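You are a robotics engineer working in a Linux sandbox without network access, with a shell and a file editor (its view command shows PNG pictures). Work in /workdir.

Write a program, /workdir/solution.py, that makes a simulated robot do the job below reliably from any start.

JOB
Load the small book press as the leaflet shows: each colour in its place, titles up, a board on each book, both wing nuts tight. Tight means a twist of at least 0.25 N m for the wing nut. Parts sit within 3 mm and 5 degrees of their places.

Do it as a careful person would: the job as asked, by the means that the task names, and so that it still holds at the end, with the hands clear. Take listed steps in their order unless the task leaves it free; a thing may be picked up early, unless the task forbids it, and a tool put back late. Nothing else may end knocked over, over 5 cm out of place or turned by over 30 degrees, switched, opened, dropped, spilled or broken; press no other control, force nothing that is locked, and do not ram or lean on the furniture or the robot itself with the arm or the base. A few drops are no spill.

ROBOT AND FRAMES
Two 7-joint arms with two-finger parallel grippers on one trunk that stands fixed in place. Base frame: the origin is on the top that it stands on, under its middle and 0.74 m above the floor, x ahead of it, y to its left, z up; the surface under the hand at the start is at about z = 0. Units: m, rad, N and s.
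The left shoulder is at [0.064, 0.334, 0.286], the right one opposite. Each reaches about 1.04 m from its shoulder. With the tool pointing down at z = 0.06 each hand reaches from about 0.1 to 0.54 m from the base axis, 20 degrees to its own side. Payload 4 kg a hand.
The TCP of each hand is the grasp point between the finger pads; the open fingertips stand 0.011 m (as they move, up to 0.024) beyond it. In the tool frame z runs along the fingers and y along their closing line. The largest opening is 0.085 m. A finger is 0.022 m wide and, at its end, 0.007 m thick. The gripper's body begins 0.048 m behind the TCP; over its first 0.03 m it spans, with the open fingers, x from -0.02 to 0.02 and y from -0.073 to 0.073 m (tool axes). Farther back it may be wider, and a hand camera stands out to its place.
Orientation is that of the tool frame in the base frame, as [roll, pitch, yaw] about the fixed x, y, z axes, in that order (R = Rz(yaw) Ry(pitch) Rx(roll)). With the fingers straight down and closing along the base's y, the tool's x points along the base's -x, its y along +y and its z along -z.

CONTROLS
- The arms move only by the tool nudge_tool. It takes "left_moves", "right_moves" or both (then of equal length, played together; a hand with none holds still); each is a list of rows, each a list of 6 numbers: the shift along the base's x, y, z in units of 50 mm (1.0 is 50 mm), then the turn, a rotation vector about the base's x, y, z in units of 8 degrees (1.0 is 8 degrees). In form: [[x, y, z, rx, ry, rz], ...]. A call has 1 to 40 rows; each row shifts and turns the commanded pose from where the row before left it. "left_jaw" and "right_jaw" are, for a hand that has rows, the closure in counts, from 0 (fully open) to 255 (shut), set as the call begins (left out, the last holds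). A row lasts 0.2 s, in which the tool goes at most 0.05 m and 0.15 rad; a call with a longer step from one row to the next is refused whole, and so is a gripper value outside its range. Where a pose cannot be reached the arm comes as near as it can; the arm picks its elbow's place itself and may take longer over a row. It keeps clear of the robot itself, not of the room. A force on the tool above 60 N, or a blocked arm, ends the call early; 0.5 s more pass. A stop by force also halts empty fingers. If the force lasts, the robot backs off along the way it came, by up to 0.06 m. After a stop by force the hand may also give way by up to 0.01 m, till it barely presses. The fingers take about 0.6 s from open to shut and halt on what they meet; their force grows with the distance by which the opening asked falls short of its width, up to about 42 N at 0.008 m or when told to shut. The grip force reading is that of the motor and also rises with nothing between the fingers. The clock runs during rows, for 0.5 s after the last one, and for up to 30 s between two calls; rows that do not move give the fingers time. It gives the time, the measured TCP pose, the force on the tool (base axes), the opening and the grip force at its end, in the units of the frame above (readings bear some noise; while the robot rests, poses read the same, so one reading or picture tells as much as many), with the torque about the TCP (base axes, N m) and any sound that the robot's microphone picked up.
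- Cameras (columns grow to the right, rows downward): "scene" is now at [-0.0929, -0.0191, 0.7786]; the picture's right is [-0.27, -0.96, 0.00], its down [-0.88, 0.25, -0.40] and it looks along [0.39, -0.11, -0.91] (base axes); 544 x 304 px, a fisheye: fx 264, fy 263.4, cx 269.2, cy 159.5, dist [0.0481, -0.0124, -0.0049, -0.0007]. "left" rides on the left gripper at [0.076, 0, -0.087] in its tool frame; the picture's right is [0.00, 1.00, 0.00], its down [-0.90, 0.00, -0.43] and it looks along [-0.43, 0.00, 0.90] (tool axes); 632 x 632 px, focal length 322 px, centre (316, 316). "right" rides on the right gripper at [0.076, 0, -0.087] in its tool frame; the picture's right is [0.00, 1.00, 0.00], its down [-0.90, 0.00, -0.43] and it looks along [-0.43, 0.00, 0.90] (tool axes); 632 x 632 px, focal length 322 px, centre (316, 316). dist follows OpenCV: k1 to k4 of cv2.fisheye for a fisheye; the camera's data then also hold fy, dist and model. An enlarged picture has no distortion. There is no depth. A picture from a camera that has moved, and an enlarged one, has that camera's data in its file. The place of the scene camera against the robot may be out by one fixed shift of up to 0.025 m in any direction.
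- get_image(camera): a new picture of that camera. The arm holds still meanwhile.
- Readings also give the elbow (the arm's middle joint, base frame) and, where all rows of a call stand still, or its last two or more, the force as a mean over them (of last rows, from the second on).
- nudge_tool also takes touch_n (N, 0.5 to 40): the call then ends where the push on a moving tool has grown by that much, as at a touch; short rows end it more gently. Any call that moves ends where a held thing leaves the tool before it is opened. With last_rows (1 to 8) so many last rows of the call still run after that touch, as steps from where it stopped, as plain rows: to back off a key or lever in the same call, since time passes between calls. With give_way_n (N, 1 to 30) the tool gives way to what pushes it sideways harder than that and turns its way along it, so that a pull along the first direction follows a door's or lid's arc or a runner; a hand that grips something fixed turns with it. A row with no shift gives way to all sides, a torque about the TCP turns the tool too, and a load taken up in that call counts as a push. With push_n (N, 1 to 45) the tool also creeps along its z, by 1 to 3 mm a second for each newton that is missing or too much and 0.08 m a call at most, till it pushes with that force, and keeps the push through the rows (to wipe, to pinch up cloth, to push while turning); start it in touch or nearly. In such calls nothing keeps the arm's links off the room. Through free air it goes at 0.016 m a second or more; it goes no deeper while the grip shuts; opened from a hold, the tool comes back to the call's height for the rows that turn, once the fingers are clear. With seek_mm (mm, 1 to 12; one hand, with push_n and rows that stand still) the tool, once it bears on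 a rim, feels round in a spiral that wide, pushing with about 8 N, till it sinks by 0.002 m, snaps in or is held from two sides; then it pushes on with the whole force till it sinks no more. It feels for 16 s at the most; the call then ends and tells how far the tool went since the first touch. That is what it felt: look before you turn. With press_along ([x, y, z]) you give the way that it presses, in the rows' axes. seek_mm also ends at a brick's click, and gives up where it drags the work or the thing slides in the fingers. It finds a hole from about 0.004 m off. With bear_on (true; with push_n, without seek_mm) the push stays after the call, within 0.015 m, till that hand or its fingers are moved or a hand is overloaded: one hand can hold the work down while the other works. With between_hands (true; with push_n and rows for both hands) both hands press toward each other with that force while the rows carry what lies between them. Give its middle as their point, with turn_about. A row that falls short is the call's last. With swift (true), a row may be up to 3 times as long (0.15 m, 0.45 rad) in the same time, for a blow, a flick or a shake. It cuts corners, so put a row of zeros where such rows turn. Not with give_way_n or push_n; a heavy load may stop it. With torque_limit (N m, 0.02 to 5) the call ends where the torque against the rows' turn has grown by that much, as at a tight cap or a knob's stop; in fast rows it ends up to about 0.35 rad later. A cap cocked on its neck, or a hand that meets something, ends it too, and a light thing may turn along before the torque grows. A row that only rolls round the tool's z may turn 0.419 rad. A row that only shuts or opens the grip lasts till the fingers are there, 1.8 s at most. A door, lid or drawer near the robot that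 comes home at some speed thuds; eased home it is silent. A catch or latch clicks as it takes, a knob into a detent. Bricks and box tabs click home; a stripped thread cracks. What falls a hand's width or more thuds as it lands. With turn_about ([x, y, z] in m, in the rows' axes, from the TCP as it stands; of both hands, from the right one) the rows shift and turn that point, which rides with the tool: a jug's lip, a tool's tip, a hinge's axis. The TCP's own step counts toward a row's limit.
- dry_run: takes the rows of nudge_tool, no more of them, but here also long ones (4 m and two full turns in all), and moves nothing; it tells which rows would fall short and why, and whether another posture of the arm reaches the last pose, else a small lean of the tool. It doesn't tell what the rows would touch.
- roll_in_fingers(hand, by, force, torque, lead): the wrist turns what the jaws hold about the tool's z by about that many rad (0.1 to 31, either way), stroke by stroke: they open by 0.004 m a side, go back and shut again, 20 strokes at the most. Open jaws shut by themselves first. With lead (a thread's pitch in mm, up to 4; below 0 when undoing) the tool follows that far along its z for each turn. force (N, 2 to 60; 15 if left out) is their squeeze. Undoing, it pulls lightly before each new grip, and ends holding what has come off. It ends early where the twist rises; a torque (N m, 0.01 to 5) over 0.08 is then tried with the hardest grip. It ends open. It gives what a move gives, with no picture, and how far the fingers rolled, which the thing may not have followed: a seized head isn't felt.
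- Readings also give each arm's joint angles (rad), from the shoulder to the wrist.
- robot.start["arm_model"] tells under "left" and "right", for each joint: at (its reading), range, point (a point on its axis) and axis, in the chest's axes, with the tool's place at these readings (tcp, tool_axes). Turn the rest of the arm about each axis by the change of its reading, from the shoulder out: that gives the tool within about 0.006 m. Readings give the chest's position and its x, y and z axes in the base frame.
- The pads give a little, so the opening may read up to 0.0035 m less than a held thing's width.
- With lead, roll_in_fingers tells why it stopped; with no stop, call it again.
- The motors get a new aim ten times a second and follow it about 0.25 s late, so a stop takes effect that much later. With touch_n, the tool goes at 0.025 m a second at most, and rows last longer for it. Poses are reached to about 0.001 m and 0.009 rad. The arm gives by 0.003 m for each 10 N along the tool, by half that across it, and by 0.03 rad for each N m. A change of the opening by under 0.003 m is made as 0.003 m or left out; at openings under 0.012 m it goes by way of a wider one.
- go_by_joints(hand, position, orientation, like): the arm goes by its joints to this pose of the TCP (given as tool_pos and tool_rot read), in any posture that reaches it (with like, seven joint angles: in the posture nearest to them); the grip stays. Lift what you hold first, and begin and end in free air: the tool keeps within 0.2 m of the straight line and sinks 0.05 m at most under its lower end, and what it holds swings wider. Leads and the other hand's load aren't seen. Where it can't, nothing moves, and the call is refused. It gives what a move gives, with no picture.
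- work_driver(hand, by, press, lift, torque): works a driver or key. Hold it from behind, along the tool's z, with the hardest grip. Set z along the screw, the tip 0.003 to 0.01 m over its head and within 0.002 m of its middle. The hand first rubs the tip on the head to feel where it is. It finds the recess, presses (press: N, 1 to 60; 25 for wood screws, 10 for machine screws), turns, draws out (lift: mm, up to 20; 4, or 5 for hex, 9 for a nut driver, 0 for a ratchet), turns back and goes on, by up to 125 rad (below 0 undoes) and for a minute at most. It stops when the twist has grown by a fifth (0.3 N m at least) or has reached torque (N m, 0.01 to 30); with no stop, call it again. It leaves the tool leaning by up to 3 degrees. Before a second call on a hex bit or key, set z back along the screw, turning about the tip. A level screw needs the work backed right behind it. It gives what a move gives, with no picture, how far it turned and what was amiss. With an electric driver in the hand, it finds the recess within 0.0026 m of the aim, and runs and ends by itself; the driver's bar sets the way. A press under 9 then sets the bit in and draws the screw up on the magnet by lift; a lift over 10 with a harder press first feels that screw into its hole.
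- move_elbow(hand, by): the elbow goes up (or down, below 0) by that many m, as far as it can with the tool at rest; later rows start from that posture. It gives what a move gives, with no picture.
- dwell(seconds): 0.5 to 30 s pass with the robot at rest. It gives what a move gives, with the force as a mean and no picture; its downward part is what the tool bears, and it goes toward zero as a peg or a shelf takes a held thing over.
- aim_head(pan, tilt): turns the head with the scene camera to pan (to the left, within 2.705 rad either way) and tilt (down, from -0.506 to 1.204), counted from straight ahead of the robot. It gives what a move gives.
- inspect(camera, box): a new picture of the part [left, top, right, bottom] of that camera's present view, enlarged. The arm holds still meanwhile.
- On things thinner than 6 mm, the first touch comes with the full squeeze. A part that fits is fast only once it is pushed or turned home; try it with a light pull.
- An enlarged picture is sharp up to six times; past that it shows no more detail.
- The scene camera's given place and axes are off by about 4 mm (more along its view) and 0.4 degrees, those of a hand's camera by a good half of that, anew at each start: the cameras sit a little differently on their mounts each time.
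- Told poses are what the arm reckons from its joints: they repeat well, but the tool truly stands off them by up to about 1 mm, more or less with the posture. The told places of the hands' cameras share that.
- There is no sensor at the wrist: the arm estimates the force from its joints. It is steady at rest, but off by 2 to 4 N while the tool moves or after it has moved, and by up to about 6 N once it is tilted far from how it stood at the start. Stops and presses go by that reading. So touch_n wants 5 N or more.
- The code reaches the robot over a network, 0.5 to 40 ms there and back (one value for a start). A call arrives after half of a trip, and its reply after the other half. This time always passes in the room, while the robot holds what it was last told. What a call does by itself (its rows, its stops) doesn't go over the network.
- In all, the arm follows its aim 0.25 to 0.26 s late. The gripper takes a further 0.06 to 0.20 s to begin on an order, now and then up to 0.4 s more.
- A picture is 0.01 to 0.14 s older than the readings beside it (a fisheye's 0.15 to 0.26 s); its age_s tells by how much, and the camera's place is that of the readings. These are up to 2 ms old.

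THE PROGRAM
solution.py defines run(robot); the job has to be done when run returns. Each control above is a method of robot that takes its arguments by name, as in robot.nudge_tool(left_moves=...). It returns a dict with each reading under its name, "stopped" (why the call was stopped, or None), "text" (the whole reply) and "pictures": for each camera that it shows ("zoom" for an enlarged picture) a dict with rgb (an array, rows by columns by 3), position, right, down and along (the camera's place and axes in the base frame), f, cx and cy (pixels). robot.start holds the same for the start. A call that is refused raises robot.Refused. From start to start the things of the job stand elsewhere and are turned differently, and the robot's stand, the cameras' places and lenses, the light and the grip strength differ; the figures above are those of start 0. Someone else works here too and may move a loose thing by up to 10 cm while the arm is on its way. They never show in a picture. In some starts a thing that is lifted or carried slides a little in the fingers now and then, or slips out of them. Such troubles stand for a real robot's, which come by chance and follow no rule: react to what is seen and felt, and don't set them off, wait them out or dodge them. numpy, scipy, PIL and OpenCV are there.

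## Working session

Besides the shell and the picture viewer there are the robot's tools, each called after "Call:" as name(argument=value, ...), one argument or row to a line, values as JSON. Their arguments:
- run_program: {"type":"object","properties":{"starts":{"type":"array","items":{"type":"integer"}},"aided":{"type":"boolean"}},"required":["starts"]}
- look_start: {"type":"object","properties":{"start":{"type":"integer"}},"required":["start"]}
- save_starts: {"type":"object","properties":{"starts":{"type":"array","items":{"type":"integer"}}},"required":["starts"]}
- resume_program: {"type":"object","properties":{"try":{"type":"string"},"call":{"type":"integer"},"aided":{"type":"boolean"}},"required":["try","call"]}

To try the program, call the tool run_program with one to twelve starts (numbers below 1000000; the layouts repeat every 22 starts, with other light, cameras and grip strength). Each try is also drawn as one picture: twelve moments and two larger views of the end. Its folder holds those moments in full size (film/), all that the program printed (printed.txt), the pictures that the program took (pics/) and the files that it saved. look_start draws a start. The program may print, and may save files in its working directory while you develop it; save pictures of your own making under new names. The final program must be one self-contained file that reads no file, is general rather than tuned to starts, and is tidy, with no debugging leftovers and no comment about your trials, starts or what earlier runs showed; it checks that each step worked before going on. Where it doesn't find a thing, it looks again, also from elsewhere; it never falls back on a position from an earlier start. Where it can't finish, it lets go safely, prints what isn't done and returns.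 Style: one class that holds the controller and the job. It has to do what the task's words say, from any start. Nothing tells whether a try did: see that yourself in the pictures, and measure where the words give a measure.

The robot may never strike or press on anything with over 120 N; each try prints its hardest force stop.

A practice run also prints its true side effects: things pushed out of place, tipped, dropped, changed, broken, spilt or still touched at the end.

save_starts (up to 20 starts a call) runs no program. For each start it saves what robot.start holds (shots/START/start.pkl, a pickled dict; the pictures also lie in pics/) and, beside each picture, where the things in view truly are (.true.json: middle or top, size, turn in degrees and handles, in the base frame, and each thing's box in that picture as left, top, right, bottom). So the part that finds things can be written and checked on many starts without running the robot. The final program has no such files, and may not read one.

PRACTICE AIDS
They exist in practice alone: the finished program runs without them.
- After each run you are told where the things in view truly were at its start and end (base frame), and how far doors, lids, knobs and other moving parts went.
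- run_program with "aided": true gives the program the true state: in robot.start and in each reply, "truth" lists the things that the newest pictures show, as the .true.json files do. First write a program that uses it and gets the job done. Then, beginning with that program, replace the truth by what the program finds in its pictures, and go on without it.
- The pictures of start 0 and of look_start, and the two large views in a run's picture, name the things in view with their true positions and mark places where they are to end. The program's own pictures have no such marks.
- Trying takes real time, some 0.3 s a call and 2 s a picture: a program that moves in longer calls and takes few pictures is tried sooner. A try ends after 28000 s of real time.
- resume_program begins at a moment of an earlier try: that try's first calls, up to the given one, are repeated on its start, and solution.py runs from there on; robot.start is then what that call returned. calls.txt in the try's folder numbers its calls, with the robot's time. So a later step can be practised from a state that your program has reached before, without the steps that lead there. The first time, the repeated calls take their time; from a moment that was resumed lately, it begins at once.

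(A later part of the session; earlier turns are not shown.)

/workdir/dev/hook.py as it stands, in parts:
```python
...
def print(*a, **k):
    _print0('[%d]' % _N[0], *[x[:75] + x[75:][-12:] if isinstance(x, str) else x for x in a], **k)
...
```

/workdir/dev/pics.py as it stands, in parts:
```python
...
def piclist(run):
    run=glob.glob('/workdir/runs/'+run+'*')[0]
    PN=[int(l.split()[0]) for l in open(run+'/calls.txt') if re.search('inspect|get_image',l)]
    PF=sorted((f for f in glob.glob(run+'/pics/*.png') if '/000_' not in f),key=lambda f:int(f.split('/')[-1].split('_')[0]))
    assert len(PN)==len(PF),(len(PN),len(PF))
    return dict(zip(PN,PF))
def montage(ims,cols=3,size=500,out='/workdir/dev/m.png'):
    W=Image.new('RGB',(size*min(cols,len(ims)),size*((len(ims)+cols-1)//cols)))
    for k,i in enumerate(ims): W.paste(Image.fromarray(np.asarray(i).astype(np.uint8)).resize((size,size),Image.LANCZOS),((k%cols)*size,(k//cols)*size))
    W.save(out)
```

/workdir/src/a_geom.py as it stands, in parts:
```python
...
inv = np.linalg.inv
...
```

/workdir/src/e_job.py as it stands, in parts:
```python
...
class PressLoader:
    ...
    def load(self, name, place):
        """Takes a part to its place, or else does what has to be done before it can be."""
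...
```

```bash
cd /workdir && sed -n 285,590p src/e_job.py
```

```text
        middle, press = middle_of(part.name, part.pose), self.press["left"]
        load = [SimpleNamespace(name=name, pose=press @ place) for name, place in self.loaded]
        return ((self.area is None or self.beyond(middle) < 0.12)
                and gaps(press, BASE, middle[None])[0] > 0 and not any(overlap(part, each) for each in load)
                and sum(each.name == part.name and overlap(part, each) for each in self.missed) < 2)

    def wanted(self, part, besides=()):
        """Whether a sighting could be one of the parts that are still unaccounted for."""
        return (self.missing(part.name) > sum(each.name == part.name for each in besides) and self.believable(part)
                and not any(overlap(part, each) for each in [*self.loose, *besides]))

    def survey(self, names):
        """Looks over both trays, and then closely at whatever may be a missing part."""
        guesses = []
        for hand in HANDS:
            self.park(hand)
        for hand in HANDS:
            view = self.look(hand)
            guesses += [SimpleNamespace(name=name, pose=pose, score=score, hand=hand) for name in names
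                        for score, pose in search(view, part_stencil(name), TRAY_FLOOR, [0.35, view.camera[1, 3]],
                                                  [0.16, 0.25], 10 if name == "board" else 5)]
        parts = []
        for guess in sorted(guesses, key=lambda guess: -guess.score):
            if self.wanted(guess, [part for part in parts if part.merit > CERTAIN]):
                view = self.look_at(guess.hand, guess.name, guess.pose)
                parts.append(measure_lying(view, guess.name, guess.pose, [0.005, 0.005, 0.002, 0.01, 0.01, 0.15], 3 * MM, CERTAIN))
        for part in sorted(parts, key=lambda part: -part.merit):
            if part.merit > SURE and part.support > 0.6 and self.wanted(part):
                self.loose.append(part)

    def hunt(self, name, point):
        """Looks from several sides for a part that may lie, lean or stand anyhow near a point."""
        point, half = np.clip(point[:2], *self.area), 0.12 if name == "beam" else 0.11
        self.last_hunt = point
        hand = self.hands_for(point)[0]
        views = self.orbit(hand, point, corners(half + 0.03, half + 0.03, 0.02, *point))
        tops = [box_of(pose, size)[:, 2].max() for pose, size in self.solids(hand, posts=False)
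                if gaps(pose, size, np.r_[point, pose[2, 3]][None])[0] < half]
        floors = [TRAY_FLOOR] + list(np.unique(np.round(np.array(tops) / 0.008)) * 0.008)
        ways = [(rest, TRAY_FLOOR) for rest in RESTS[kind_of(name)][1:]] + [((0, 0), floor) for floor in floors]
        guesses = [guess for (rest, floor), view in product(ways, views)
                   for guess in search(view, part_stencil(name, rest), floor, point, half, 6 if name == "board" else 2)]
        parts = []
        for _, pose in sorted(guesses, key=lambda guess: -guess[0]):
            guess = SimpleNamespace(name=name, pose=pose)
            if len(parts) < 60 and not any(part.merit > 0.7 and overlap(guess, part) for part in parts):
                parts.append(measure(views, name, pose, [0.01, 0.01, 0.01, 0.25, 0.25, 0.25], 7 * MM))
        checked = [part for part in self.loose if part.name == name]
        for part in sorted(parts, key=lambda part: -part.merit):
            if part.merit > SURE and self.missing(name) > 0 and self.believable(part) and not any(overlap(part, each) for each in checked):
                checked.append(part)
                views = self.orbit(hand, np.clip(part.pose[:2, 3], *self.area), box_of(part.pose, size_of(name) + 0.01), (1, -1))
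                part = max((measure(views, name, part.pose @ turned(name, *turn), [0.005, 0.005, 0.005, 0.1, 0.1, 0.1], 3 * MM)
                            for turn in product((0, -9, 9), repeat=2)), key=lambda each: each.support)
                if part.support > CERTAIN and part.merit > SURE:  # it outranks older sightings in its place
                    self.loose = [each for each in self.loose if not overlap(part, each)] + [part]
                    if self.beyond(box_of(part.pose, size_of(name))).max() > TRAY_MARGIN:
                        self.see_clutter(hand, part)

    def see_clutter(self, hand, part):
        """Notes what stands around a part that has strayed from its tray, so that the hand keeps off it."""
        middle, half = middle_of(part.name, part.pose)[:2], min(size_of(part.name).max() / 2 + 0.05, 0.13)
        views = self.orbit(hand, np.clip(middle, *self.area), corners(half, half, 0.02, *middle), aside=0.03)
        points = relief(views, middle, half)
        points = points[(points[:, 2] > TRAY_RIM) & (self.beyond(points) > TRAY_MARGIN)]
        for pose, size in self.solids(hand):
            points = points[gaps(pose, size, points) > 3 * MM]
        columns = np.linspace(points * [1, 1, 0], points, 12).reshape(-1, 3)
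        self.clutter = np.unique(np.round(np.vstack([self.clutter, columns]) / (1.5 * MM)), axis=0) * 1.5 * MM

    def locate(self, name):
        """The loose parts of a name, the highest first; they are looked for if none is known."""
        if not any(part.name == name for part in self.loose):
            self.survey([name])
        low, high = self.area
        points = low + np.array(list(product(np.linspace(0, 1, 3), np.linspace(0, 1, 6)))) * (high - low)
        for point in sorted(points, key=lambda point: np.linalg.norm(point - self.last_hunt)):
            if not any(part.name == name for part in self.loose):
                self.hunt(name, point)
        parts = [part for part in self.loose if part.name == name]
        if not parts:
            self.missed = []
            raise Failed(f"the {name} is nowhere to be seen")
        return sorted(parts, key=lambda part: -round(middle_of(name, part.pose)[2] / 0.006))

    # ------------------------------------------------------------ choosing a grip

    def hands_for(self, point):
        return sorted(HANDS, key=lambda hand: HANDS[hand] * (self.press[hand][1, 3] - point[1]))

    def solids(self, hand, but=None, posts=True):
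        """The press, its load and the loose parts, as boxes with their poses."""
        press = self.press[hand]
        solids = [(press, BASE), (press @ frame(0, FENCE_Y, BASE[2]), FENCE)]
        solids += [(press @ frame(side * POST_X), np.array([7 * MM, 7 * MM, POST_TOP])) for side in (-1, 1) if posts]
        solids += [(press @ place, size_of(name)) for name, place in self.loaded]
        return solids + [(part.pose, size_of(part.name)) for part in without(self.loose, but)]

    def obstacles(self, hand, but=None):
        return np.vstack([cloud(pose, size) for pose, size in self.solids(hand, but)] + [self.clutter])

    def covered(self, name, pose):
        """Whether a loose part lies on a part in this pose."""
        size = size_of(name)
        return any(middle_of(each.name, each.pose)[2] > middle_of(name, pose)[2] + 4 * MM
                   and gaps(raised(pose, 6 * MM), size, cloud(each.pose, size_of(each.name))).min() < -1 * MM
                   for each in self.loose)

    def effort(self, hand, tool):
        """What a pose costs the arm, and for reaching out to where other things may stand."""
        cost = strain(hand, tool)
        if cost >= NO_WAY:
            return cost
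        points = carry(tool, hand_corners(OPEN)).reshape(-1, 3)
        excess = (self.beyond(points) - np.minimum(0.07 + 0.7 * points[:, 2], 0.17)).max()
        return cost + strain(hand, overhead(tool)) + max(0, excess) / 0.015

    def plan(self, hand, part, goals, exact):
        """Chooses a grip on a part and one of the goals for it, which come with their costs."""
        if self.covered(part.name, part.pose):
            return None
        points = self.obstacles(hand, part)
        goals = [goal for goal in goals if exact or gaps(goal[0], size_of(part.name), points).min() > 4 * MM]
        options = []
        for grip in grips(kind_of(part.name)):
            take = part.pose @ grip.pose
            cost = grip.awkward + self.effort(hand, take) if grip.exact or not exact else NO_WAY
            if cost < NO_WAY and not any(apart(take, each) < 0.045 and abs(take[:3, 1] @ each[:3, 1]) > 0.9 for each in self.blocked):
                cost += crowding(take, grip.width, floor_of(part.name, part.pose), points)
                options += [(cost + extra + self.effort(hand, goal @ grip.pose), grip, goal)
                            for goal, extra in goals if cost < NO_WAY]
        queue = [(cost, number, False) for number, (cost, _, _) in enumerate(options) if cost < NO_WAY]
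        heapq.heapify(queue)
        refusals = 0
        while queue and queue[0][0] < NO_WAY and refusals < 12:
            cost, number, complete = heapq.heappop(queue)
            _, grip, goal = options[number]
            if not complete:
                cost += crowding(goal @ grip.pose, grip.width, floor_of(part.name, goal), points)
                heapq.heappush(queue, (cost, number, True))
                continue
            self.make_room(hand)
            if self.reaches(hand, part.pose @ grip.pose, goal @ grip.pose):
                return SimpleNamespace(hand=hand, part=part, grip=grip, goal=goal)
            refusals += 1
        return None

    # ------------------------------------------------------------ taking a part

    def confirm(self, hand, part, least):
        """Measures a part from close by, and forgets it if it is not there."""
        view = self.look_at(hand, part.name, part.pose)
        found = measure_lying(view, part.name, part.pose, [0.005, 0.005, 0.001, 0.007, 0.007, 0.1], 4 * MM, least)
        if found.support < least:
            self.loose, self.missed = without(self.loose, part), self.missed + [part]
            raise Failed(f"the {part.name} is not where it was seen")
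        change = inv(part.pose) @ found.pose
        part.pose = level(found.pose) if tilt_of(found.pose) < 1.5 * DEG else found.pose
        return change

    def take(self, plan):
        """Grips a part and tells where it is in the tool's frame, or nothing if it needs a new plan."""
        hand, part, grip = plan.hand, plan.part, plan.grip
        opening = min(grip.width + 10 * MM, OPEN)
        self.errand = errand_of(hand, part.name, opening, grip.width)
        self.blocked.append(part.pose @ grip.pose)  # unless the hand gets there
        self.travel(hand, raised(self.blocked[-1], LOOK_HEIGHT), opening)
        self.blocked.pop()
        if angle_of(self.confirm(hand, part, CERTAIN)) > 12 * DEG:
            self.errand = None
            return None
        goal = part.pose @ grip.pose
        self.move(hand, raised(goal, LOOK_HEIGHT))
        short = self.lower(hand, goal, 4 * MM)
        if np.linalg.norm(self.confirm(hand, part, SURE)[:3, 3]) > 4 * MM:
            raise Failed(f"the {part.name} has shifted")
        if short > 1.5 * MM:  # a finger stands on something, such as a tray's rim
            growth = fingertip(grip.width) - fingertip(opening)
            if short + growth > size_of(part.name)[2] - TIP_RISE[kind_of(part.name)] - 2.5 * MM:
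                self.blocked.append(goal)
                raise Failed(f"the fingers met something beside the {part.name}")
            self.move(hand, raised(self.tool(hand), growth))
        self.jaws(hand, grip.width - 10 * MM)
        self.loose = without(self.loose, part)
        if not self.holds(hand, grip.width):
            self.blocked += [goal] * (short > 1.5 * MM)
            raise Failed(f"the {part.name} is not in the fingers")
        self.errand.origin = self.tool(hand)
        held = inv(self.tool(hand)) @ part.pose
        return frame(y=-carry(held @ grip.pose, [0, 0, fingertip(grip.width)])[1]) @ held

    def in_hand(self, hand, view, name, held):
        """Measures where a held part is in the tool's frame; it may have slid or swung."""
        tool, closing = self.tool(hand), np.abs(held[1, :2])
        freedom = np.r_[0.005 - 0.002 * closing, 0.002, 0.012 + 0.04 * closing, {"nut": 0.1, "collar": 1e-6}.get(name, 0.03)]
        found = best_fit([view], name, [tool @ slip for slip in slips_of(held, self.width(hand))], freedom, 3 * MM)
        if found.support < SURE:
            raise Failed(f"the {name} does not show in the fingers")
        hide(view, box_of(found.pose, size_of(name)))
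        return inv(tool) @ found.pose

    def put_down(self, hand, goal):
        """Lays what a hand holds on the table or in a tray, and draws the fingers out along their length."""
        self.travel(hand, raised(goal, 0.05))
        self.lower(hand, raised(goal, -3 * MM), 2 * MM)
        self.errand.origin = None
        self.jaws(hand, self.errand.opening)
        self.move(hand, self.aim[hand] @ frame(z=-0.025), stride=5 * MM)

    def free_spots(self, hand, part, rests):
        """Poses in which a part could be laid down, with their costs."""
        spots = [spot for spot, room in self.spots if np.all(room[:2] > size_of(part.name)[:2] - 5 * MM)
                 and all(apart(spot, each.pose) > 0.035 for each in without(self.loose, part))]
        spots.sort(key=lambda spot: apart(spot, part.pose))
        for spot, rest, yaw in product(spots[:3], rests, range(0, 360, 30)):
            pose = level(spot) @ frame(yaw=yaw * DEG) @ resting(part.name, *rest)
            outward = pose[:2, 3] - SHOULDER[:2] * [1, HANDS[hand]]
            facing_arm = abs(pose[:2, 2] @ outward) / np.linalg.norm(outward)
            changed = apart(pose, part.pose) > 0.02 or angle_of(inv(pose) @ part.pose) > 20 * DEG
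            if changed and self.beyond(box_of(pose, size_of(part.name))).max() < TRAY_MARGIN:
                yield pose, 3 * apart(spot, part.pose) + 0.5 * (yaw % 180 != 0) + 2 * facing_arm

    def rearrange(self, part):
        """Moves a part to a free spot and lays it right side up, or as near to that as the wrist can
        turn it in one go. Tells whether there was a way."""
        flat = [(0, 0)] + [(180, 0)] * (kind_of(part.name) not in ("book", "nut"))
        choices = [flat]
        for lean in (35, 45, 90):
            turns = [(lean, 0), (-lean, 0)] + [(0, lean), (0, -lean)] * (kind_of(part.name) in SLABS)
            if tilt_of(part.pose) > (lean + 15) * DEG:
                choices.append([(roll + over, pitch) for roll, pitch in turns for over, _ in flat])
        for rests, hand in product(choices, self.hands_for(part.pose[:2, 3])):
            if plan := self.plan(hand, part, list(self.free_spots(hand, part, rests)), exact=False):
                if (held := self.take(plan)) is not None:
                    self.put_down(hand, plan.goal @ inv(held))
                return True
        return False

    def make_way(self, part):
        """Does something about a part that cannot be loaded as it lies, or about what is in its way."""
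        size = size_of(part.name)
        near = [each for each in without(self.loose, part)
                if gaps(part.pose, size, cloud(each.pose, size_of(each.name))).min() < 0.04]
        near.sort(key=lambda each: apart(each.pose, part.pose))
        if not any(self.rearrange(each) for each in [part] + near):
            self.blocked = []
            raise Failed(f"there is no way to grip the {part.name}")

    # ------------------------------------------------------------ putting it in its place

    def stack(self, hand, name, held, place):
        """Lays a book or a board on its stack."""
        self.travel(hand, overhead(self.press[hand] @ place @ inv(held)))
        view = self.look(hand)
        held = self.in_hand(hand, view, name, held)
        target = self.see_press(hand, [view]) @ place
        if crowding(target @ inv(held), self.errand.width, floor_of(name, target) - 2 * MM, self.obstacles(hand)) >= NO_WAY:
            raise Failed(f"the {name} has slid too far in the fingers")
        self.descend(hand, raised(target @ inv(held), 6 * MM))
        view = past_fence(self.look(hand, box_of(self.tool(hand) @ held, size_of(name))), self.press[hand])
        held = self.in_hand(hand, view, name, held)
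        goal = target @ inv(held)
        self.move(hand, raised(goal, 3 * MM))
        for tries_left in (3, 2, 1, 0):
            self.lower(hand, raised(self.aim[hand], goal[2, 3] - self.tool(hand)[2, 3] - 1.5 * MM))
            miss = (self.tool(hand) @ held - target)[:3, 3]
            if np.hypot(*miss[:2]) < 0.8 * MM or not tries_left:
                break
            self.nudge(hand, [[0, 0, 3.5 * MM, 0, 0, 0], [*-0.8 * miss[:2], 0, 0, 0, 0], [0] * 6])
        if miss[2] > 2.5 * MM or not self.holds(hand, self.errand.width):
            raise Failed(f"the {name} did not come down on its stack")

    def sight_post(self, hand, name, held, top):
        """Holds a part beside the posts, and measures it and the tip of a post in one picture."""
        aside = frame(0, 0.035, -0.012) if name == "beam" else frame(-0.04, 0, -0.012)
        self.travel(hand, self.press[hand] @ top @ inv(held) @ aside)
        press, side = self.press[hand], np.sign(top[0, 3])
        if name == "beam":
            view = self.look(hand)
            held = self.in_hand(hand, view, name, held)
            press = self.see_press(hand, [view])
            side = np.sign(carry(inv(press), view.camera[:3, 3])[0])
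        tip, part = press @ frame(side * POST_X, 0, POST_TOP - 0.015), box_of(self.tool(hand) @ held, size_of(name))
        if name == "beam":
            view = self.look(hand, box_of(tip, np.array([0.06, 0.06, 0.015])))
            hide(view, part)
        else:
            view = self.look(hand, np.vstack([box_of(tip, np.full(3, 0.015)), part]))
            held = self.in_hand(hand, view, name, held)
        found = fit([view], press, lambda eye: join(post_strokes(eye, side * POST_X, POST_TOP - 14 * MM)),
                    [0.003, 0.003, 0.0004, 1e-6, 1e-6, 1e-6], 2.5 * MM)
        if found.support < 0.4:
            raise Failed("the post is not where it was")
        return found.pose, held

    def thread(self, hand, name, held, place):
        """Lowers the beam, a collar or a nut over the posts as far as it slides; tells where it then is."""
        top = raised(place, POST_TOP - place[2, 3])
        for _ in range(3):
            press, held = self.sight_post(hand, name, held, top)
            goal = press @ top @ inv(held)
            self.move(hand, raised(goal, 8 * MM))
            holes = carry(held, [[side * POST_X * (name == "beam"), 0, 0] for side in (-1, 1)])
            self.settle(hand, raised(goal, 3 * MM), holes, 0.4 * MM)
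            if self.lower(hand, raised(goal, -5.5 * MM)) < 2 * MM:
                break
```

```bash
cd /workdir && cat src/a_geom.py src/b_const.py src/d_grip.py; ls runs/058_start99; cat runs/058_start99/printed.txt
```

```text
"""Loads the small book press: books, boards, beam, collars and wing nuts."""
import heapq
from collections import Counter
from contextlib import suppress
from functools import lru_cache
from itertools import product
from types import SimpleNamespace

import cv2
import numpy as np
from scipy.spatial.transform import Rotation

MM = 0.001
DEG = np.pi / 180


def frame(x=0.0, y=0.0, z=0.0, yaw=0.0):
    """A level pose as a 4 x 4 matrix."""
    c, s = np.cos(yaw), np.sin(yaw)
    return np.array([[c, -s, 0, x], [s, c, 0, y], [0, 0, 1, z], [0, 0, 0, 1.0]])


def screw(shift, turn):
    """The pose made of a shift and a rotation vector."""
    pose = frame(*shift)
    pose[:3, :3] = Rotation.from_rotvec(turn).as_matrix()
    return pose


def rotvec(pose):
    return Rotation.from_matrix(pose[:3, :3]).as_rotvec()


def angle_of(pose):
    return np.linalg.norm(rotvec(pose))


def carry(pose, points):
    """Points of a pose's own frame, in the frame that the pose is given in."""
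    return np.asarray(points, float) @ pose[:3, :3].T + pose[:3, 3]


def yaw_of(pose):
    return np.arctan2(pose[1, 0], pose[0, 0])


def wrap(angle, period=2 * np.pi):
    return (angle + period / 2) % period - period / 2


def raised(pose, dz):
    return frame(z=dz) @ pose


def level(pose):
    return frame(*pose[:3, 3], yaw_of(pose))


def tilt_of(pose):
    return np.arccos(np.clip(pose[2, 2], -1, 1))


def apart(a, b):
    """How far two poses lie from each other, seen from above."""
    return np.linalg.norm(a[:2, 3] - b[:2, 3])


inv = np.linalg.inv
DOWN = np.diag([1.0, -1.0, -1.0, 1.0])

# ---------------------------------------------------------------- the press and its parts
# A part's frame has its origin under its middle. The press's x runs from post to post and its
# y points to the fence; a book's y points to the head of its title.

BASE = np.array([240, 110, 22]) * MM
FENCE = np.array([150, 8, 30]) * MM
FENCE_Y = 43 * MM
PATCH = np.array([56.2, 76.2]) * MM
STACK_X = 42 * MM
POST_X, POST_TOP, POST_RADIUS, TIP_RADIUS = 102 * MM, 132 * MM, 4 * MM, 3 * MM
THREAD_PITCH, NUT_SEAT = 1.25 * MM, 118 * MM
HUB_RADIUS, HUB_HEIGHT = 10.4 * MM, 12 * MM
WING = np.array([[10.3, 4.3], [17.9, 7.1], [23.4, 17.1], [19.8, 24.6], [12.2, 23.2], [7.1, 12.0]]) * MM
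WING_HALF = 2.2 * MM  # half of a wing's thickness
SIZE = {"book": np.array([52, 72, 14]) * MM, "board": np.array([56, 74, 9]) * MM,
        "beam": np.array([236, 34, 18]) * MM, "collar": np.array([24, 24, 9]) * MM,
        "nut": np.array([47, 20.8, 24.6]) * MM}

# The leaflet's layers from the bottom up, left and right as seen with the fence at the back.
LAYERS = [("red", "blue"), ("board", "board"), ("green", "yellow"), ("board", "board"),
          ("purple", "black"), ("board", "board")]
BOOKS = ("red", "blue", "green", "yellow", "purple", "black")
SLABS = ("book", "board")

# Colours as log(red / green) and log(blue / green), and how far glare or shade may scale them.
TINTS = {"red": (1.2, 0.0, 0.4, 1.4), "blue": (-0.62, 0.66, 0.4, 1.6),
         "green": (-0.95, -0.58, 0.4, 1.4), "yellow": (0.2, -1.25, 0.45, 1.6),
         "purple": (0.52, 0.88, 0.35, 1.4), "black": (-0.03, 0.12, 0.0, 1.6),
         "board": (0.14, -0.27, 0.55, 1.7), "beam": (0.46, -0.28, 0.45, 1.6),
         "collar": (0.04, -0.05, 0.0, 2.0), "nut": (0.27, -1.0, 0.5, 1.8),
         "base": (-0.36, -0.18, 0.3, 1.6), "fence": (0.31, -0.5, 0.5, 1.8)}
PAPER_TINT = np.array([0.04, -0.1])

# The turns (roll, pitch and yaw, in degrees) after which a part fits its place as before.
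ALIKE = {"book": [(0, 0, 0)], "nut": [(0, 0, yaw) for yaw in range(0, 360, 30)],
         "collar": list(product((0, 180), [0], range(0, 360, 30))),
         "board": list(product((0, 180), [0], (0, 180))), "beam": list(product((0, 180), [0], (0, 180)))}

# The rolls and pitches at which a part that has fallen is looked for.
SLAB_RESTS = [(0, 0), (25, 0), (55, 0), (90, 0), (0, 25), (0, 55), (0, 90)]
RESTS = {"book": SLAB_RESTS, "board": SLAB_RESTS, "beam": [(0, 0), (30, 0), (90, 0)],
         "collar": [(0, 0), (30, 0), (90, 0)],
         "nut": [(0, 0), (30, 0), (0, 30), (90, -14), (90, 0), (90, 14), (125, 0)]}

TRAY_FLOOR = 3 * MM  # about where the loose parts lie
TRAY_RIM = 14 * MM  # a height that the trays' rims do not reach
TRAY_MARGIN = 42 * MM  # about how far the trays reach beyond the middles of the parts in them
PRINTED = 0.09  # the contrast from which fine strokes count as print
SURE = 0.5  # the share of its edges and colour from which a thing counts as seen
FULL = 0.94  # the share of its edges from which no other pose can fit a thing better
CERTAIN = 0.67  # the share of its edges that a close look must bear out before a part is reached for

NUT_GAPS = [0.7 * MM, -0.1 * MM, -1.3 * MM, -1.3 * MM]  # over their seats, to which the nuts are run down by turns
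TWIST_AIM = 0.75  # N m at which turning a nut ends
TWIST_TIGHT = 0.45  # N m that it must then hold: the 0.25 asked for, and a margin for the reading's error

# ---------------------------------------------------------------- the robot

HANDS = {"left": 1, "right": -1}
SHOULDER = np.array([0.062, 0.333, 0.286])
WRIST_BACK = 0.3095  # from the TCP to the wrist's bend
WRIST_RANGE = (0.252, 0.722)  # from the shoulder to the wrist's bend
OPEN = 85 * MM
PAST_WINGS = 58 * MM  # an opening at which the fingers turn clear of a nut
CARRY_HEIGHT = 0.19  # of the TCP: what it holds then clears the posts
LOOK_HEIGHT = 0.07  # above a grip, for a close look
TIP_RISE = {"book": 2.5 * MM, "board": 1.8 * MM, "beam": 4 * MM, "collar": 1.5 * MM, "nut": 2.5 * MM}
NO_WAY = 10  # the cost from which a grip is of no use


# ---------------------------------------------------------------- the hand's shape, and grips

def fingertip(width):
    """How far the fingertips stand beyond the TCP at an opening."""
    link = 57.15 * MM
    return np.sqrt(link ** 2 - (width / 2 - 5 * MM) ** 2) - 32.1 * MM


def hand_boxes(width):
    """The gripper as boxes in the tool's frame; its body and its camera come last."""
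    h, t = width / 2 / MM, fingertip(width) / MM
    finger = [([-11, h, t - 39], [11, h + 7.5, t]), ([-8, h + 7, t - 39], [8, h + 13, t - 12]),
              ([-13.5, h + 1, t - 66], [13.5, h + 27, t - 38]),
              ([-19.5, h - 3, t - 75], [19.5, h + 15, t - 43]),
              ([-13.5, 20, -100], [13.5, 54 + 0.45 * h, -48])]
    boxes = finger + [([a[0], -b[1], a[2]], [b[0], -a[1], b[2]]) for a, b in finger]
    boxes += [([-19, -25, -80], [19, 25, -53]), ([-38, -45, -340], [38, 45, -78]),
              ([38, -26, -135], [104, 26, -74])]
    return np.array(boxes) * MM


@lru_cache(None)
def hand_corners(width):
    return np.array([list(product(*box.T)) for box in hand_boxes(width)])


def hide(view, points):
    """Marks what lies behind a convex body as out of sight."""
    uv = pixels(view, carry(inv(view.camera), points))
    hidden = np.zeros(view.clear.shape, np.uint8)
    cv2.fillConvexPoly(hidden, cv2.convexHull(np.clip(uv, -2e4, 2e4).astype(np.int32)), 1)
    view.clear = view.clear & (cv2.dilate(hidden, np.ones((7, 7), np.uint8)) == 0)


def past_fence(view, press):
    """A view of the press's load, of which the fence hides some from a camera behind it."""
    if carry(inv(press), view.camera[:3, 3])[1] > FENCE_Y:
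        hide(view, box_of(press @ frame(0, FENCE_Y, BASE[2]), FENCE))
    return view


def clearance(tool, width, points):
    """How near the hand comes to any of the points."""
    points = carry(inv(tool), points)
    points = points[(np.abs(points[:, 1]) < 0.09) & (np.abs(points[:, 0] - 0.03) < 0.09), None]
    boxes = hand_boxes(width)
    outside = np.maximum(np.maximum(boxes[:, 0] - points, points - boxes[:, 1]), 0)
    return np.linalg.norm(outside, axis=-1).min(initial=0.02)


def grip_at(tips, width, awkward, exact=False):
    """A way to hold a part, given by the pose of the fingertips' ends in its frame: the tool's pose,
    the width, how awkward it is, and whether the part can be put into the press with it."""
    return SimpleNamespace(pose=tips @ frame(z=fingertip(width)) @ DOWN, width=width, awkward=awkward, exact=exact)


def side_grips(kind):
    """The grips on a part's sides, from above or from below."""
    x, y, z = SIZE[kind]
    spans = {"collar": [(yaw, x) for yaw in range(0, 180, 30)], "beam": [(0, y)], "nut": [(0, y)]}.get(kind, [(90, x), (0, y)])
    offsets = (0, -10, 10, -20, 20) if kind in SLABS else (0, -20, 20) if kind == "beam" else (0,)
    leans = (0, -8, 8, -15, 15, -22, 22, -33, 33, -45, 45, -90, 90)
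    for (yaw, width), end, offset, lean, shallow, roll in product(spans, (0, 180), offsets, leans, (0, 2), (0, 180)):
        slant, steep = np.sin(lean * DEG), abs(lean) > 25
        rise = z / 2 if abs(lean) == 90 else TIP_RISE[kind] + (shallow + 11 * abs(slant)) * MM
        tips = turned(kind, roll) @ frame(yaw=(yaw + end) * DEG) @ screw([(offset - 10 * slant * steep) * MM, 0, rise], [0, lean * DEG, 0])
        awkward = abs(offset) / 40 + min(abs(lean) / 15, 1) ** 2 + abs(lean) / 90 + shallow + 2 * (width != spans[0][1])
        yield grip_at(tips, width, awkward, lean == 0 if kind == "nut" else not steep)


def face_grips(kind):
    """The grips on the faces of a part that stands on an edge."""
    for yaw, roll in product(range(0, 360, 30 if kind == "collar" else 180 if kind == "beam" else 90), (90, -90)):
        x, y, z = SIZE[kind]
        edge = (x if yaw % 180 else y) / 2
        yield grip_at(screw([0, 0, z / 2], [0, 0, yaw * DEG]) @ screw([0, 0, 0], [roll * DEG, 0, 0]) @ frame(z=edge - 11 * MM), z, 2)


def wing_grips():
    """The grips across the tips of a nut's wings, from any side, at which the pads cover both tips well."""
    reach, height = WING[2]
    for end, skew, lean, aside, depth in product((90, 270), (0, -7, 7, -14, 14), range(0, 360, 15), (0, -4, 4), (4, 6, 7.5, 9)):
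        axes = frame(z=height, yaw=(end + skew) * DEG) @ screw([0, 0, 0], [0, lean * DEG, 0])
        off_x, _, off_z = np.abs(carry(inv(axes), [reach, np.sign(skew) * WING_HALF, height])) / MM
        cover = min(11 - abs(aside) - off_x, depth - off_z - abs(skew) / 10)
        if cover > 3.9:
            yield grip_at(axes @ frame(aside * MM, 0, -depth * MM), 2 * reach, 4 + abs(skew) / 30 - cover / 3)


def one_wing_grips():
    """The grips on the edges of one wing, with a finger between the two, for a nut that lies in a tight spot."""
    inner, outer = WING[4:6].mean(0), WING[1:3].mean(0)
    (x, z), (out, up), width = (inner + outer) / 2, outer - inner, np.linalg.norm(outer - inner)
    hub = cloud(np.eye(4), np.array([2 * HUB_RADIUS, 2 * HUB_RADIUS, HUB_HEIGHT]), 2 * MM)
    for side, end, lean, aside, depth in product((0, 180), (90, 270), range(-105, 106, 15), (0, -4, 4, -7, 7), (4, 6)):
        wing = frame(yaw=side * DEG) @ screw([x, 0, z], [0, np.arctan2(-up, out), 0])
        axes = wing @ frame(yaw=end * DEG) @ screw([0, 0, 0], [0, lean * DEG, 0])
        grip = grip_at(axes @ frame(aside * MM, 0, -depth * MM), width, 6 - depth / 3)
        if clearance(grip.pose, width, hub) > 1 * MM:
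            yield grip


@lru_cache(None)
def grips(kind):
    return [*side_grips(kind), *([*wing_grips(), *one_wing_grips()] if kind == "nut" else face_grips(kind))]


def crowding(tool, width, floor, points):
    """What a grip costs for coming near the points, or near the floor that the part rests on."""
    if carry(tool, hand_corners(width))[..., 2].min() < floor + 1 * MM:
        return NO_WAY
    points = points[points[:, 2] > floor + 4 * MM]
    gap = min(clearance(tool, opening, points) for opening in (width, width + 10 * MM))
    return 4 * max(0, 1 - gap / (6 * MM)) ** 2 + NO_WAY * (gap < 1.5 * MM)


def overhead(tool):
    """A pose, raised if it is lower than things are carried."""
    return raised(tool, max(0, CARRY_HEIGHT - tool[2, 3]))


def lean_and_yaw(tool):
    """How a tool leans about the base's x and y from pointing down, and how it is turned before that."""
    lean = np.cross([0, 0, -1], tool[:3, 2]) / np.sinc(tilt_of(tool @ DOWN) / np.pi)
    return np.r_[lean[:2], yaw_of(screw([0, 0, 0], -lean) @ tool)]


def from_shoulder(hand, tool):
    """Where the wrist's bend is from the shoulder."""
    return carry(tool, [0, 0, -WRIST_BACK]) - SHOULDER * [1, HANDS[hand], 1]


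def bearing(hand, tool):
    x, y, _ = from_shoulder(hand, tool)
    return np.arctan2(y, x)


def wrist_roll(hand, tool):
    return wrap(yaw_of(tool) - bearing(hand, tool))


def strain(hand, tool):
    """About 0 for a pose that the arm takes with ease, and over NO_WAY for one that it cannot take."""
    reach = np.linalg.norm(from_shoulder(hand, tool))
    spare = min(reach - WRIST_RANGE[0], WRIST_RANGE[1] - reach)
    roll, lean = abs(wrist_roll(hand, tool)), tilt_of(tool @ DOWN)
    if spare < 0 or roll > 2.85 or lean > 58 * DEG:
        return 2 * NO_WAY
    return max(0, 1 - spare / 0.02) ** 2 + (roll / 2.6) ** 6 + (lean / (50 * DEG)) ** 4


def pointing_down(hand, point, roll):
    """The tool's pose at a point with a given roll of the wrist, moved into the arm's reach if need be."""
    tool = frame(*point) @ DOWN
    x, y, z = from_shoulder(hand, tool)
    least, most = np.sqrt(np.maximum((WRIST_RANGE + np.array([0.02, -0.02])) ** 2 - z ** 2, 0))
    shift = np.array([x, y]) * (np.clip(np.hypot(x, y), least, most) / np.hypot(x, y) - 1)
    return frame(*shift) @ frame(*point, bearing(hand, tool) + roll) @ DOWN
calls.txt
film
film.png
log.pkl
pics
printed.txt
solution.py
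[42] survey 4s 17 least merit 0.68
[156] Setback: the left hand did not get to its aim (stopped in row 5 (left hand)asured one).
[168] hunt yellow [0.331 0.074] 14s [([0.324, 0.076, 0.003], 0, 0.94)]
[755] The press is loaded and both wing nuts are tight.
boa -1.2,-1.2/0.4/1.00 | boa -0.5,-1.3/0.5/0.70 | g3.3@118 | g2.6@114 | g0.6@91 | g0.5@46 | g-0.9@5 | T0.81 | g0.4@32 | T0.66 | g-1.2@4 | T0.61 | boa -1.4,-2.1/0.9/0.92 | boa -1.5,0.7/0.7/1.00 least confirms [(0.6, 'boa', 292)]
calls 755 cpu 69
```

View /workdir/runs/058_start99/film.png

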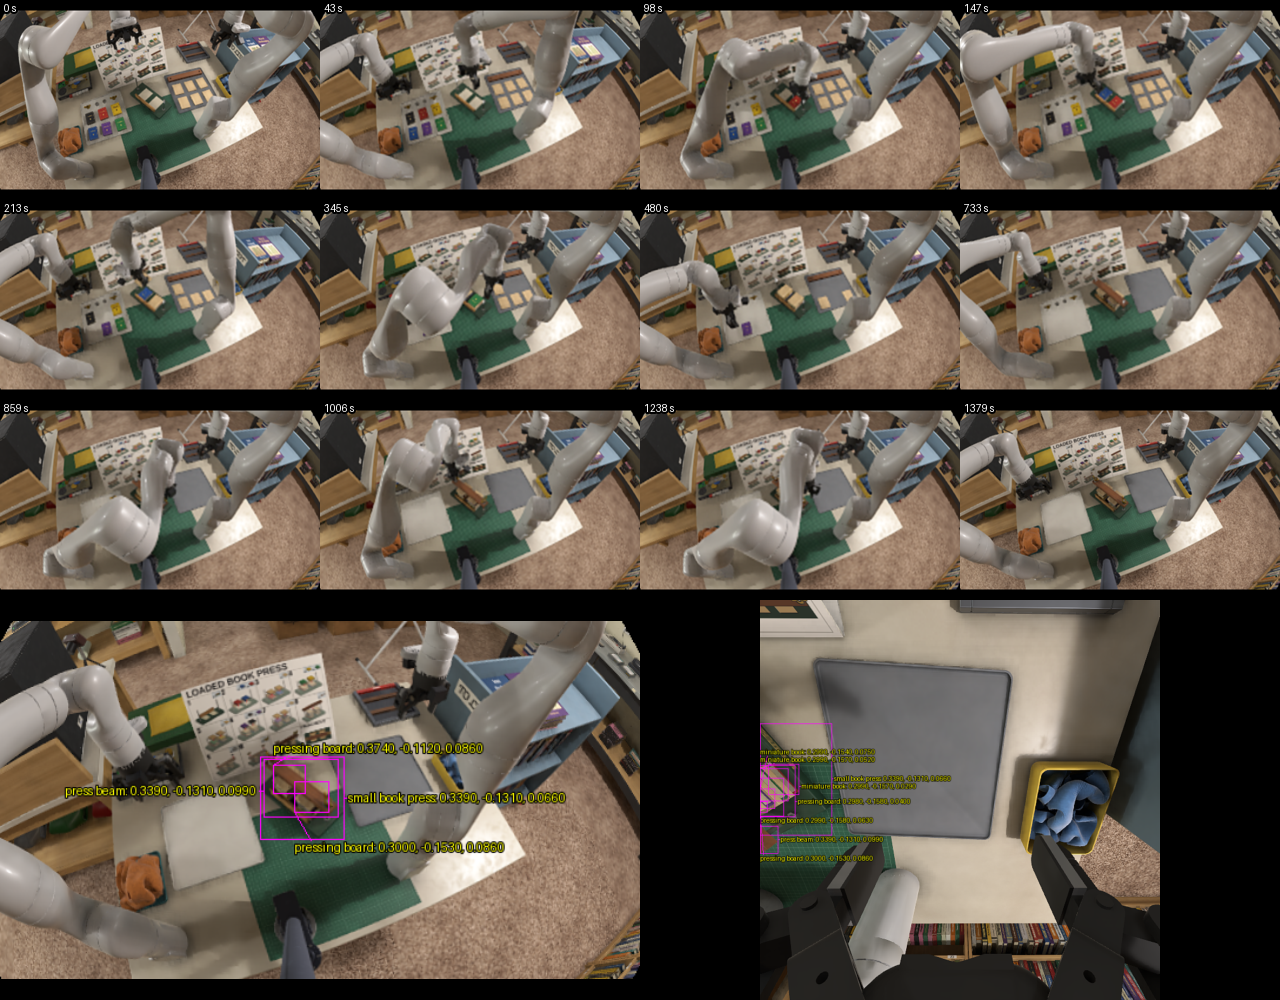

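```bash
cd /workdir && cat dev/mkres.py dev/x4.py dev/x5.py dev/pics.py; python3 - <<'E'
import pickle,numpy as np
L=pickle.load(open('runs/058_start99/log.pkl','rb'))
print([(k[1],v) for k,v in L['snap'].items() if isinstance(k,tuple)])
from numpy.linalg import inv
for n,name,nv,press,place,pose,s in L['reviews']:
    e=inv(press@place)@pose
    print(n,name,nv,np.round(press[:3,3]*1e3,1),round(np.degrees(np.arctan2(press[1,0],press[0,0])),2),np.round(place[:3,3]*1e3),np.round(e[:3,3]*1e3,1),round(float(s),2))
E
```

```text
"""mkres.py RUN CALL [exp.py]: solution.py that resumes from the snapshot taken at that call"""
import sys,pickle,glob,base64,zlib,os
run=glob.glob('/workdir/runs/'+sys.argv[1]+'*')[0]
D=pickle.load(open(run+'/log.pkl','rb'))
if len(sys.argv)<3:
    print([(k[1],v) for k,v in D['snap'].items() if isinstance(k,tuple)]); sys.exit()
n=int(sys.argv[2])
src=''.join(open(f).read() for f in sorted(glob.glob('/workdir/src/*.py')))+open('/workdir/dev/hook.py').read()
src+='\nimport base64 as _b, zlib as _z\n_S=%r\n'%base64.b64encode(zlib.compress(D['snap'][n])).decode()
src+='''
def _restore(robot):
    x=PressLoader.__new__(PressLoader); x.robot,x.state=robot,robot.start
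    vars(x).update(_pickle.loads(_z.decompress(_b.b64decode(_S)))); _N[0]=%d
    return x
def _run0(robot):
    _restore(robot).work()
'''%n
if len(sys.argv)>3: src+=open(sys.argv[3]).read()
open('/workdir/solution.py','w').write(src)
def tops(r):
    T=r['truth']; T=T['things'] if isinstance(T,dict) else T
    return ' '.join('%d,%d'%tuple(np.rint(np.array(t['centre'][:2])*1e3)) for t in sorted(T,key=lambda t:(t['centre'][0]>0.335,-t['centre'][2])) if t['centre'][2]>0.07 and t['name'] in('pressing board','miniature book'))
for _m in ('turn_nut','set_right','tighten'): _wrap(_m,lambda s,a,r,t,m=_m:_NOTES.append('%s %.0fs %s'%(m[:3],s.state['clock'],tops(s.robot.get_image(camera='scene')))))
def _run0(robot):
    x=_restore(robot,17,609)
    x.run()
_wrap('see_clutter',lambda s,a,r,t:print('clutter',len(s.clutter),'%.0fs'%t))
_plan0=PressLoader.plan
def _plan(s,hand,part,goals,exact):
    t=_time.process_time(); p=_plan0(s,hand,part,goals,exact)
    if p: print('plan',hand,exact,'gap %.1f'%(1e3*min(clearance(part.pose@p.grip.pose,o,s.clutter) for o in (p.grip.width,p.grip.width+0.01))),'%.0fs'%(_time.process_time()-t))

    return p
PressLoader.plan=_plan
def _run0(robot):
    x=_restore(robot); x.clutter=np.zeros((0,3)); x.run()
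"""helpers: pictures of a run without hook, by call number"""
import glob,json,re,numpy as np,cv2
from PIL import Image
def piclist(run):
    run=glob.glob('/workdir/runs/'+run+'*')[0]
    PN=[int(l.split()[0]) for l in open(run+'/calls.txt') if re.search('inspect|get_image',l)]
    PF=sorted((f for f in glob.glob(run+'/pics/*.png') if '/000_' not in f),key=lambda f:int(f.split('/')[-1].split('_')[0]))
    assert len(PN)==len(PF),(len(PN),len(PF))
    return dict(zip(PN,PF))
def montage(ims,cols=3,size=500,out='/workdir/dev/m.png'):
    W=Image.new('RGB',(size*min(cols,len(ims)),size*((len(ims)+cols-1)//cols)))
    for k,i in enumerate(ims): W.paste(Image.fromarray(np.asarray(i).astype(np.uint8)).resize((size,size),Image.LANCZOS),((k%cols)*size,(k//cols)*size))
    W.save(out)
[(42, 'load'), (62, 'load'), (82, 'load'), (105, 'load'), (125, 'load'), (146, 'load'), (156, 'recover'), (178, 'load'), (200, 'load'), (222, 'load'), (242, 'load'), (264, 'load'), (286, 'load'), (315, 'load'), (337, 'load'), (369, 'load'), (393, 'load'), (419, 'load'), (485, 'load'), (544, 'close')]
62 red 1 [ 339.  -130.8   -1.4] 27.6 [-42.   0.  22.] [0.4 0.  0.6] 1.0
82 blue 1 [ 338.6 -131.4   -0.9] 27.53 [42.  0. 22.] [ 0.2 -0.9  0.5] 0.97
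105 board 1 [ 339.2 -132.6    1.1] 27.61 [-42.   0.  36.] [-0.6 -0.9  0.5] 1.0
125 board 1 [ 338.9 -132.7    0.6] 27.55 [42.  0. 36.] [-0.  -0.5  1. ] 1.0
146 green 1 [ 338.1 -131.4   -0.9] 27.61 [-42.   0.  45.] [ 1.1 -0.2  0.1] 1.0
176 board 1 [ 339.  -131.7   -1.2] 27.56 [42.  0. 36.] [-0.5 -0.4  0.4] 1.0
178 green 1 [ 339.3 -131.    -0.7] 27.69 [-42.   0.  45.] [ 0.1 -0.1  0. ] 0.99
200 yellow 1 [ 338.8 -131.1   -0.8] 27.55 [42.  0. 45.] [-0.  -0.6  0.6] 0.94
222 board 1 [ 339.1 -132.2    1.3] 27.66 [-42.   0.  59.] [-0.5 -1.   0.6] 1.0
242 board 1 [ 338.8 -132.4    0.7] 27.59 [42.  0. 59.] [-0.3 -0.6  0.9] 1.0
264 purple 1 [ 339.2 -131.1   -0.9] 27.61 [-42.   0.  68.] [-1.   0.   0.2] 0.86
286 black 1 [ 338.6 -131.    -1.1] 27.55 [42.  0. 68.] [-0.1 -0.7  0.5] 1.0
309 board 1 [ 339.4 -132.2    1.2] 27.64 [-42.   0.  82.] [-1.2 -1.2 -0.1] 1.0
315 board 4 [ 338.6 -132.6    1.2] 27.53 [-42.   0.  82.] [-0.5 -1.3 -0.2] 0.7
337 board 1 [ 338.8 -132.5    1.2] 27.63 [42.  0. 82.] [-0.3  0.3  0.2] 1.0
369 beam 1 [ 339.2 -131.7    1.1] 27.53 [ 0.  0. 91.] [-0.  -0.7 -0.1] 1.0
393 collar 1 [ 338.9 -131.    -0.7] 27.59 [-102.    0.  109.] [ 0.9 -0.7 -0.4] 0.73
419 collar 1 [ 339.  -131.1   -0.4] 27.47 [102.   0. 109.] [-0.1 -0.6 -0.5] 0.74
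751 board 1 [ 338.  -131.1   -1. ] 26.68 [-42.   0.  82.] [-1.4 -2.1 -0.6] 0.92
753 board 1 [ 338.9 -130.7   -0.9] 27.28 [42.  0. 82.] [-1.5  0.7  0.4] 1.0
```

```bash
cd /workdir && python3 - <<'E'
import sys; sys.path.insert(0,'dev')
from pics import *
P=piclist('058_start99')
print(sorted(k for k in P if k>255))
ks=[k for k in sorted(P) if 262<=k<=337]
print(ks)
montage([Image.open(P[k]).convert('RGB') for k in ks][:12],cols=4,size=420)
E
```

```text
[258, 264, 269, 272, 275, 278, 286, 292, 295, 298, 301, 309, 311, 313, 315, 320, 323, 326, 329, 337, 342, 345, 350, 351, 369, 375, 378, 383, 393, 398, 401, 406, 419, 424, 427, 432, 490, 493, 498, 546, 577, 612, 637, 652, 685, 718, 751, 753]
[264, 269, 272, 275, 278, 286, 292, 295, 298, 301, 309, 311, 313, 315, 320, 323, 326, 329, 337]
```

View /workdir/dev/m.png

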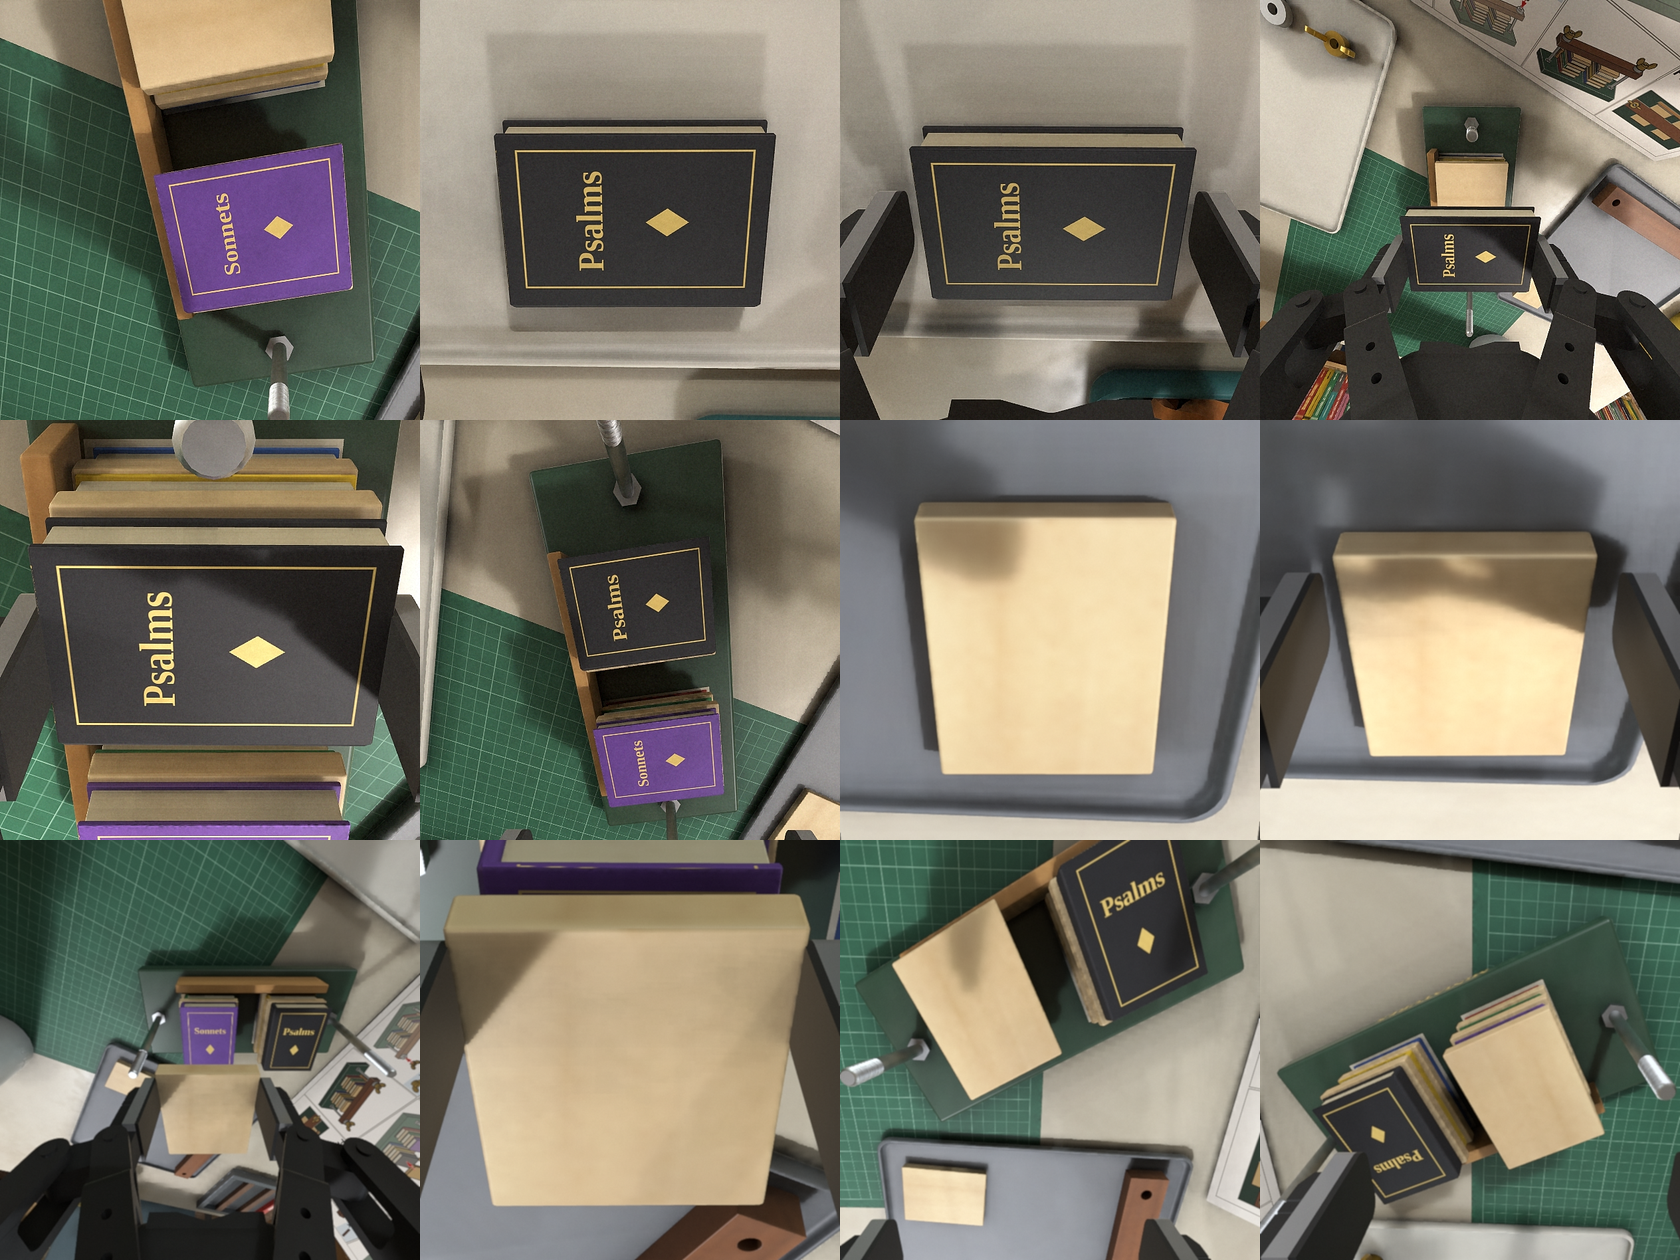

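```bash
cd /workdir && python3 - <<'E'
import sys; sys.path.insert(0,'dev')
from pics import *
P=piclist('058_start99')
ks=[337,369,393,419,432,498,546,612,652,718,751,753]
montage([Image.open(P[k]).convert('RGB') for k in ks][:12],cols=4,size=420)
E
```

```text
(no output)
```

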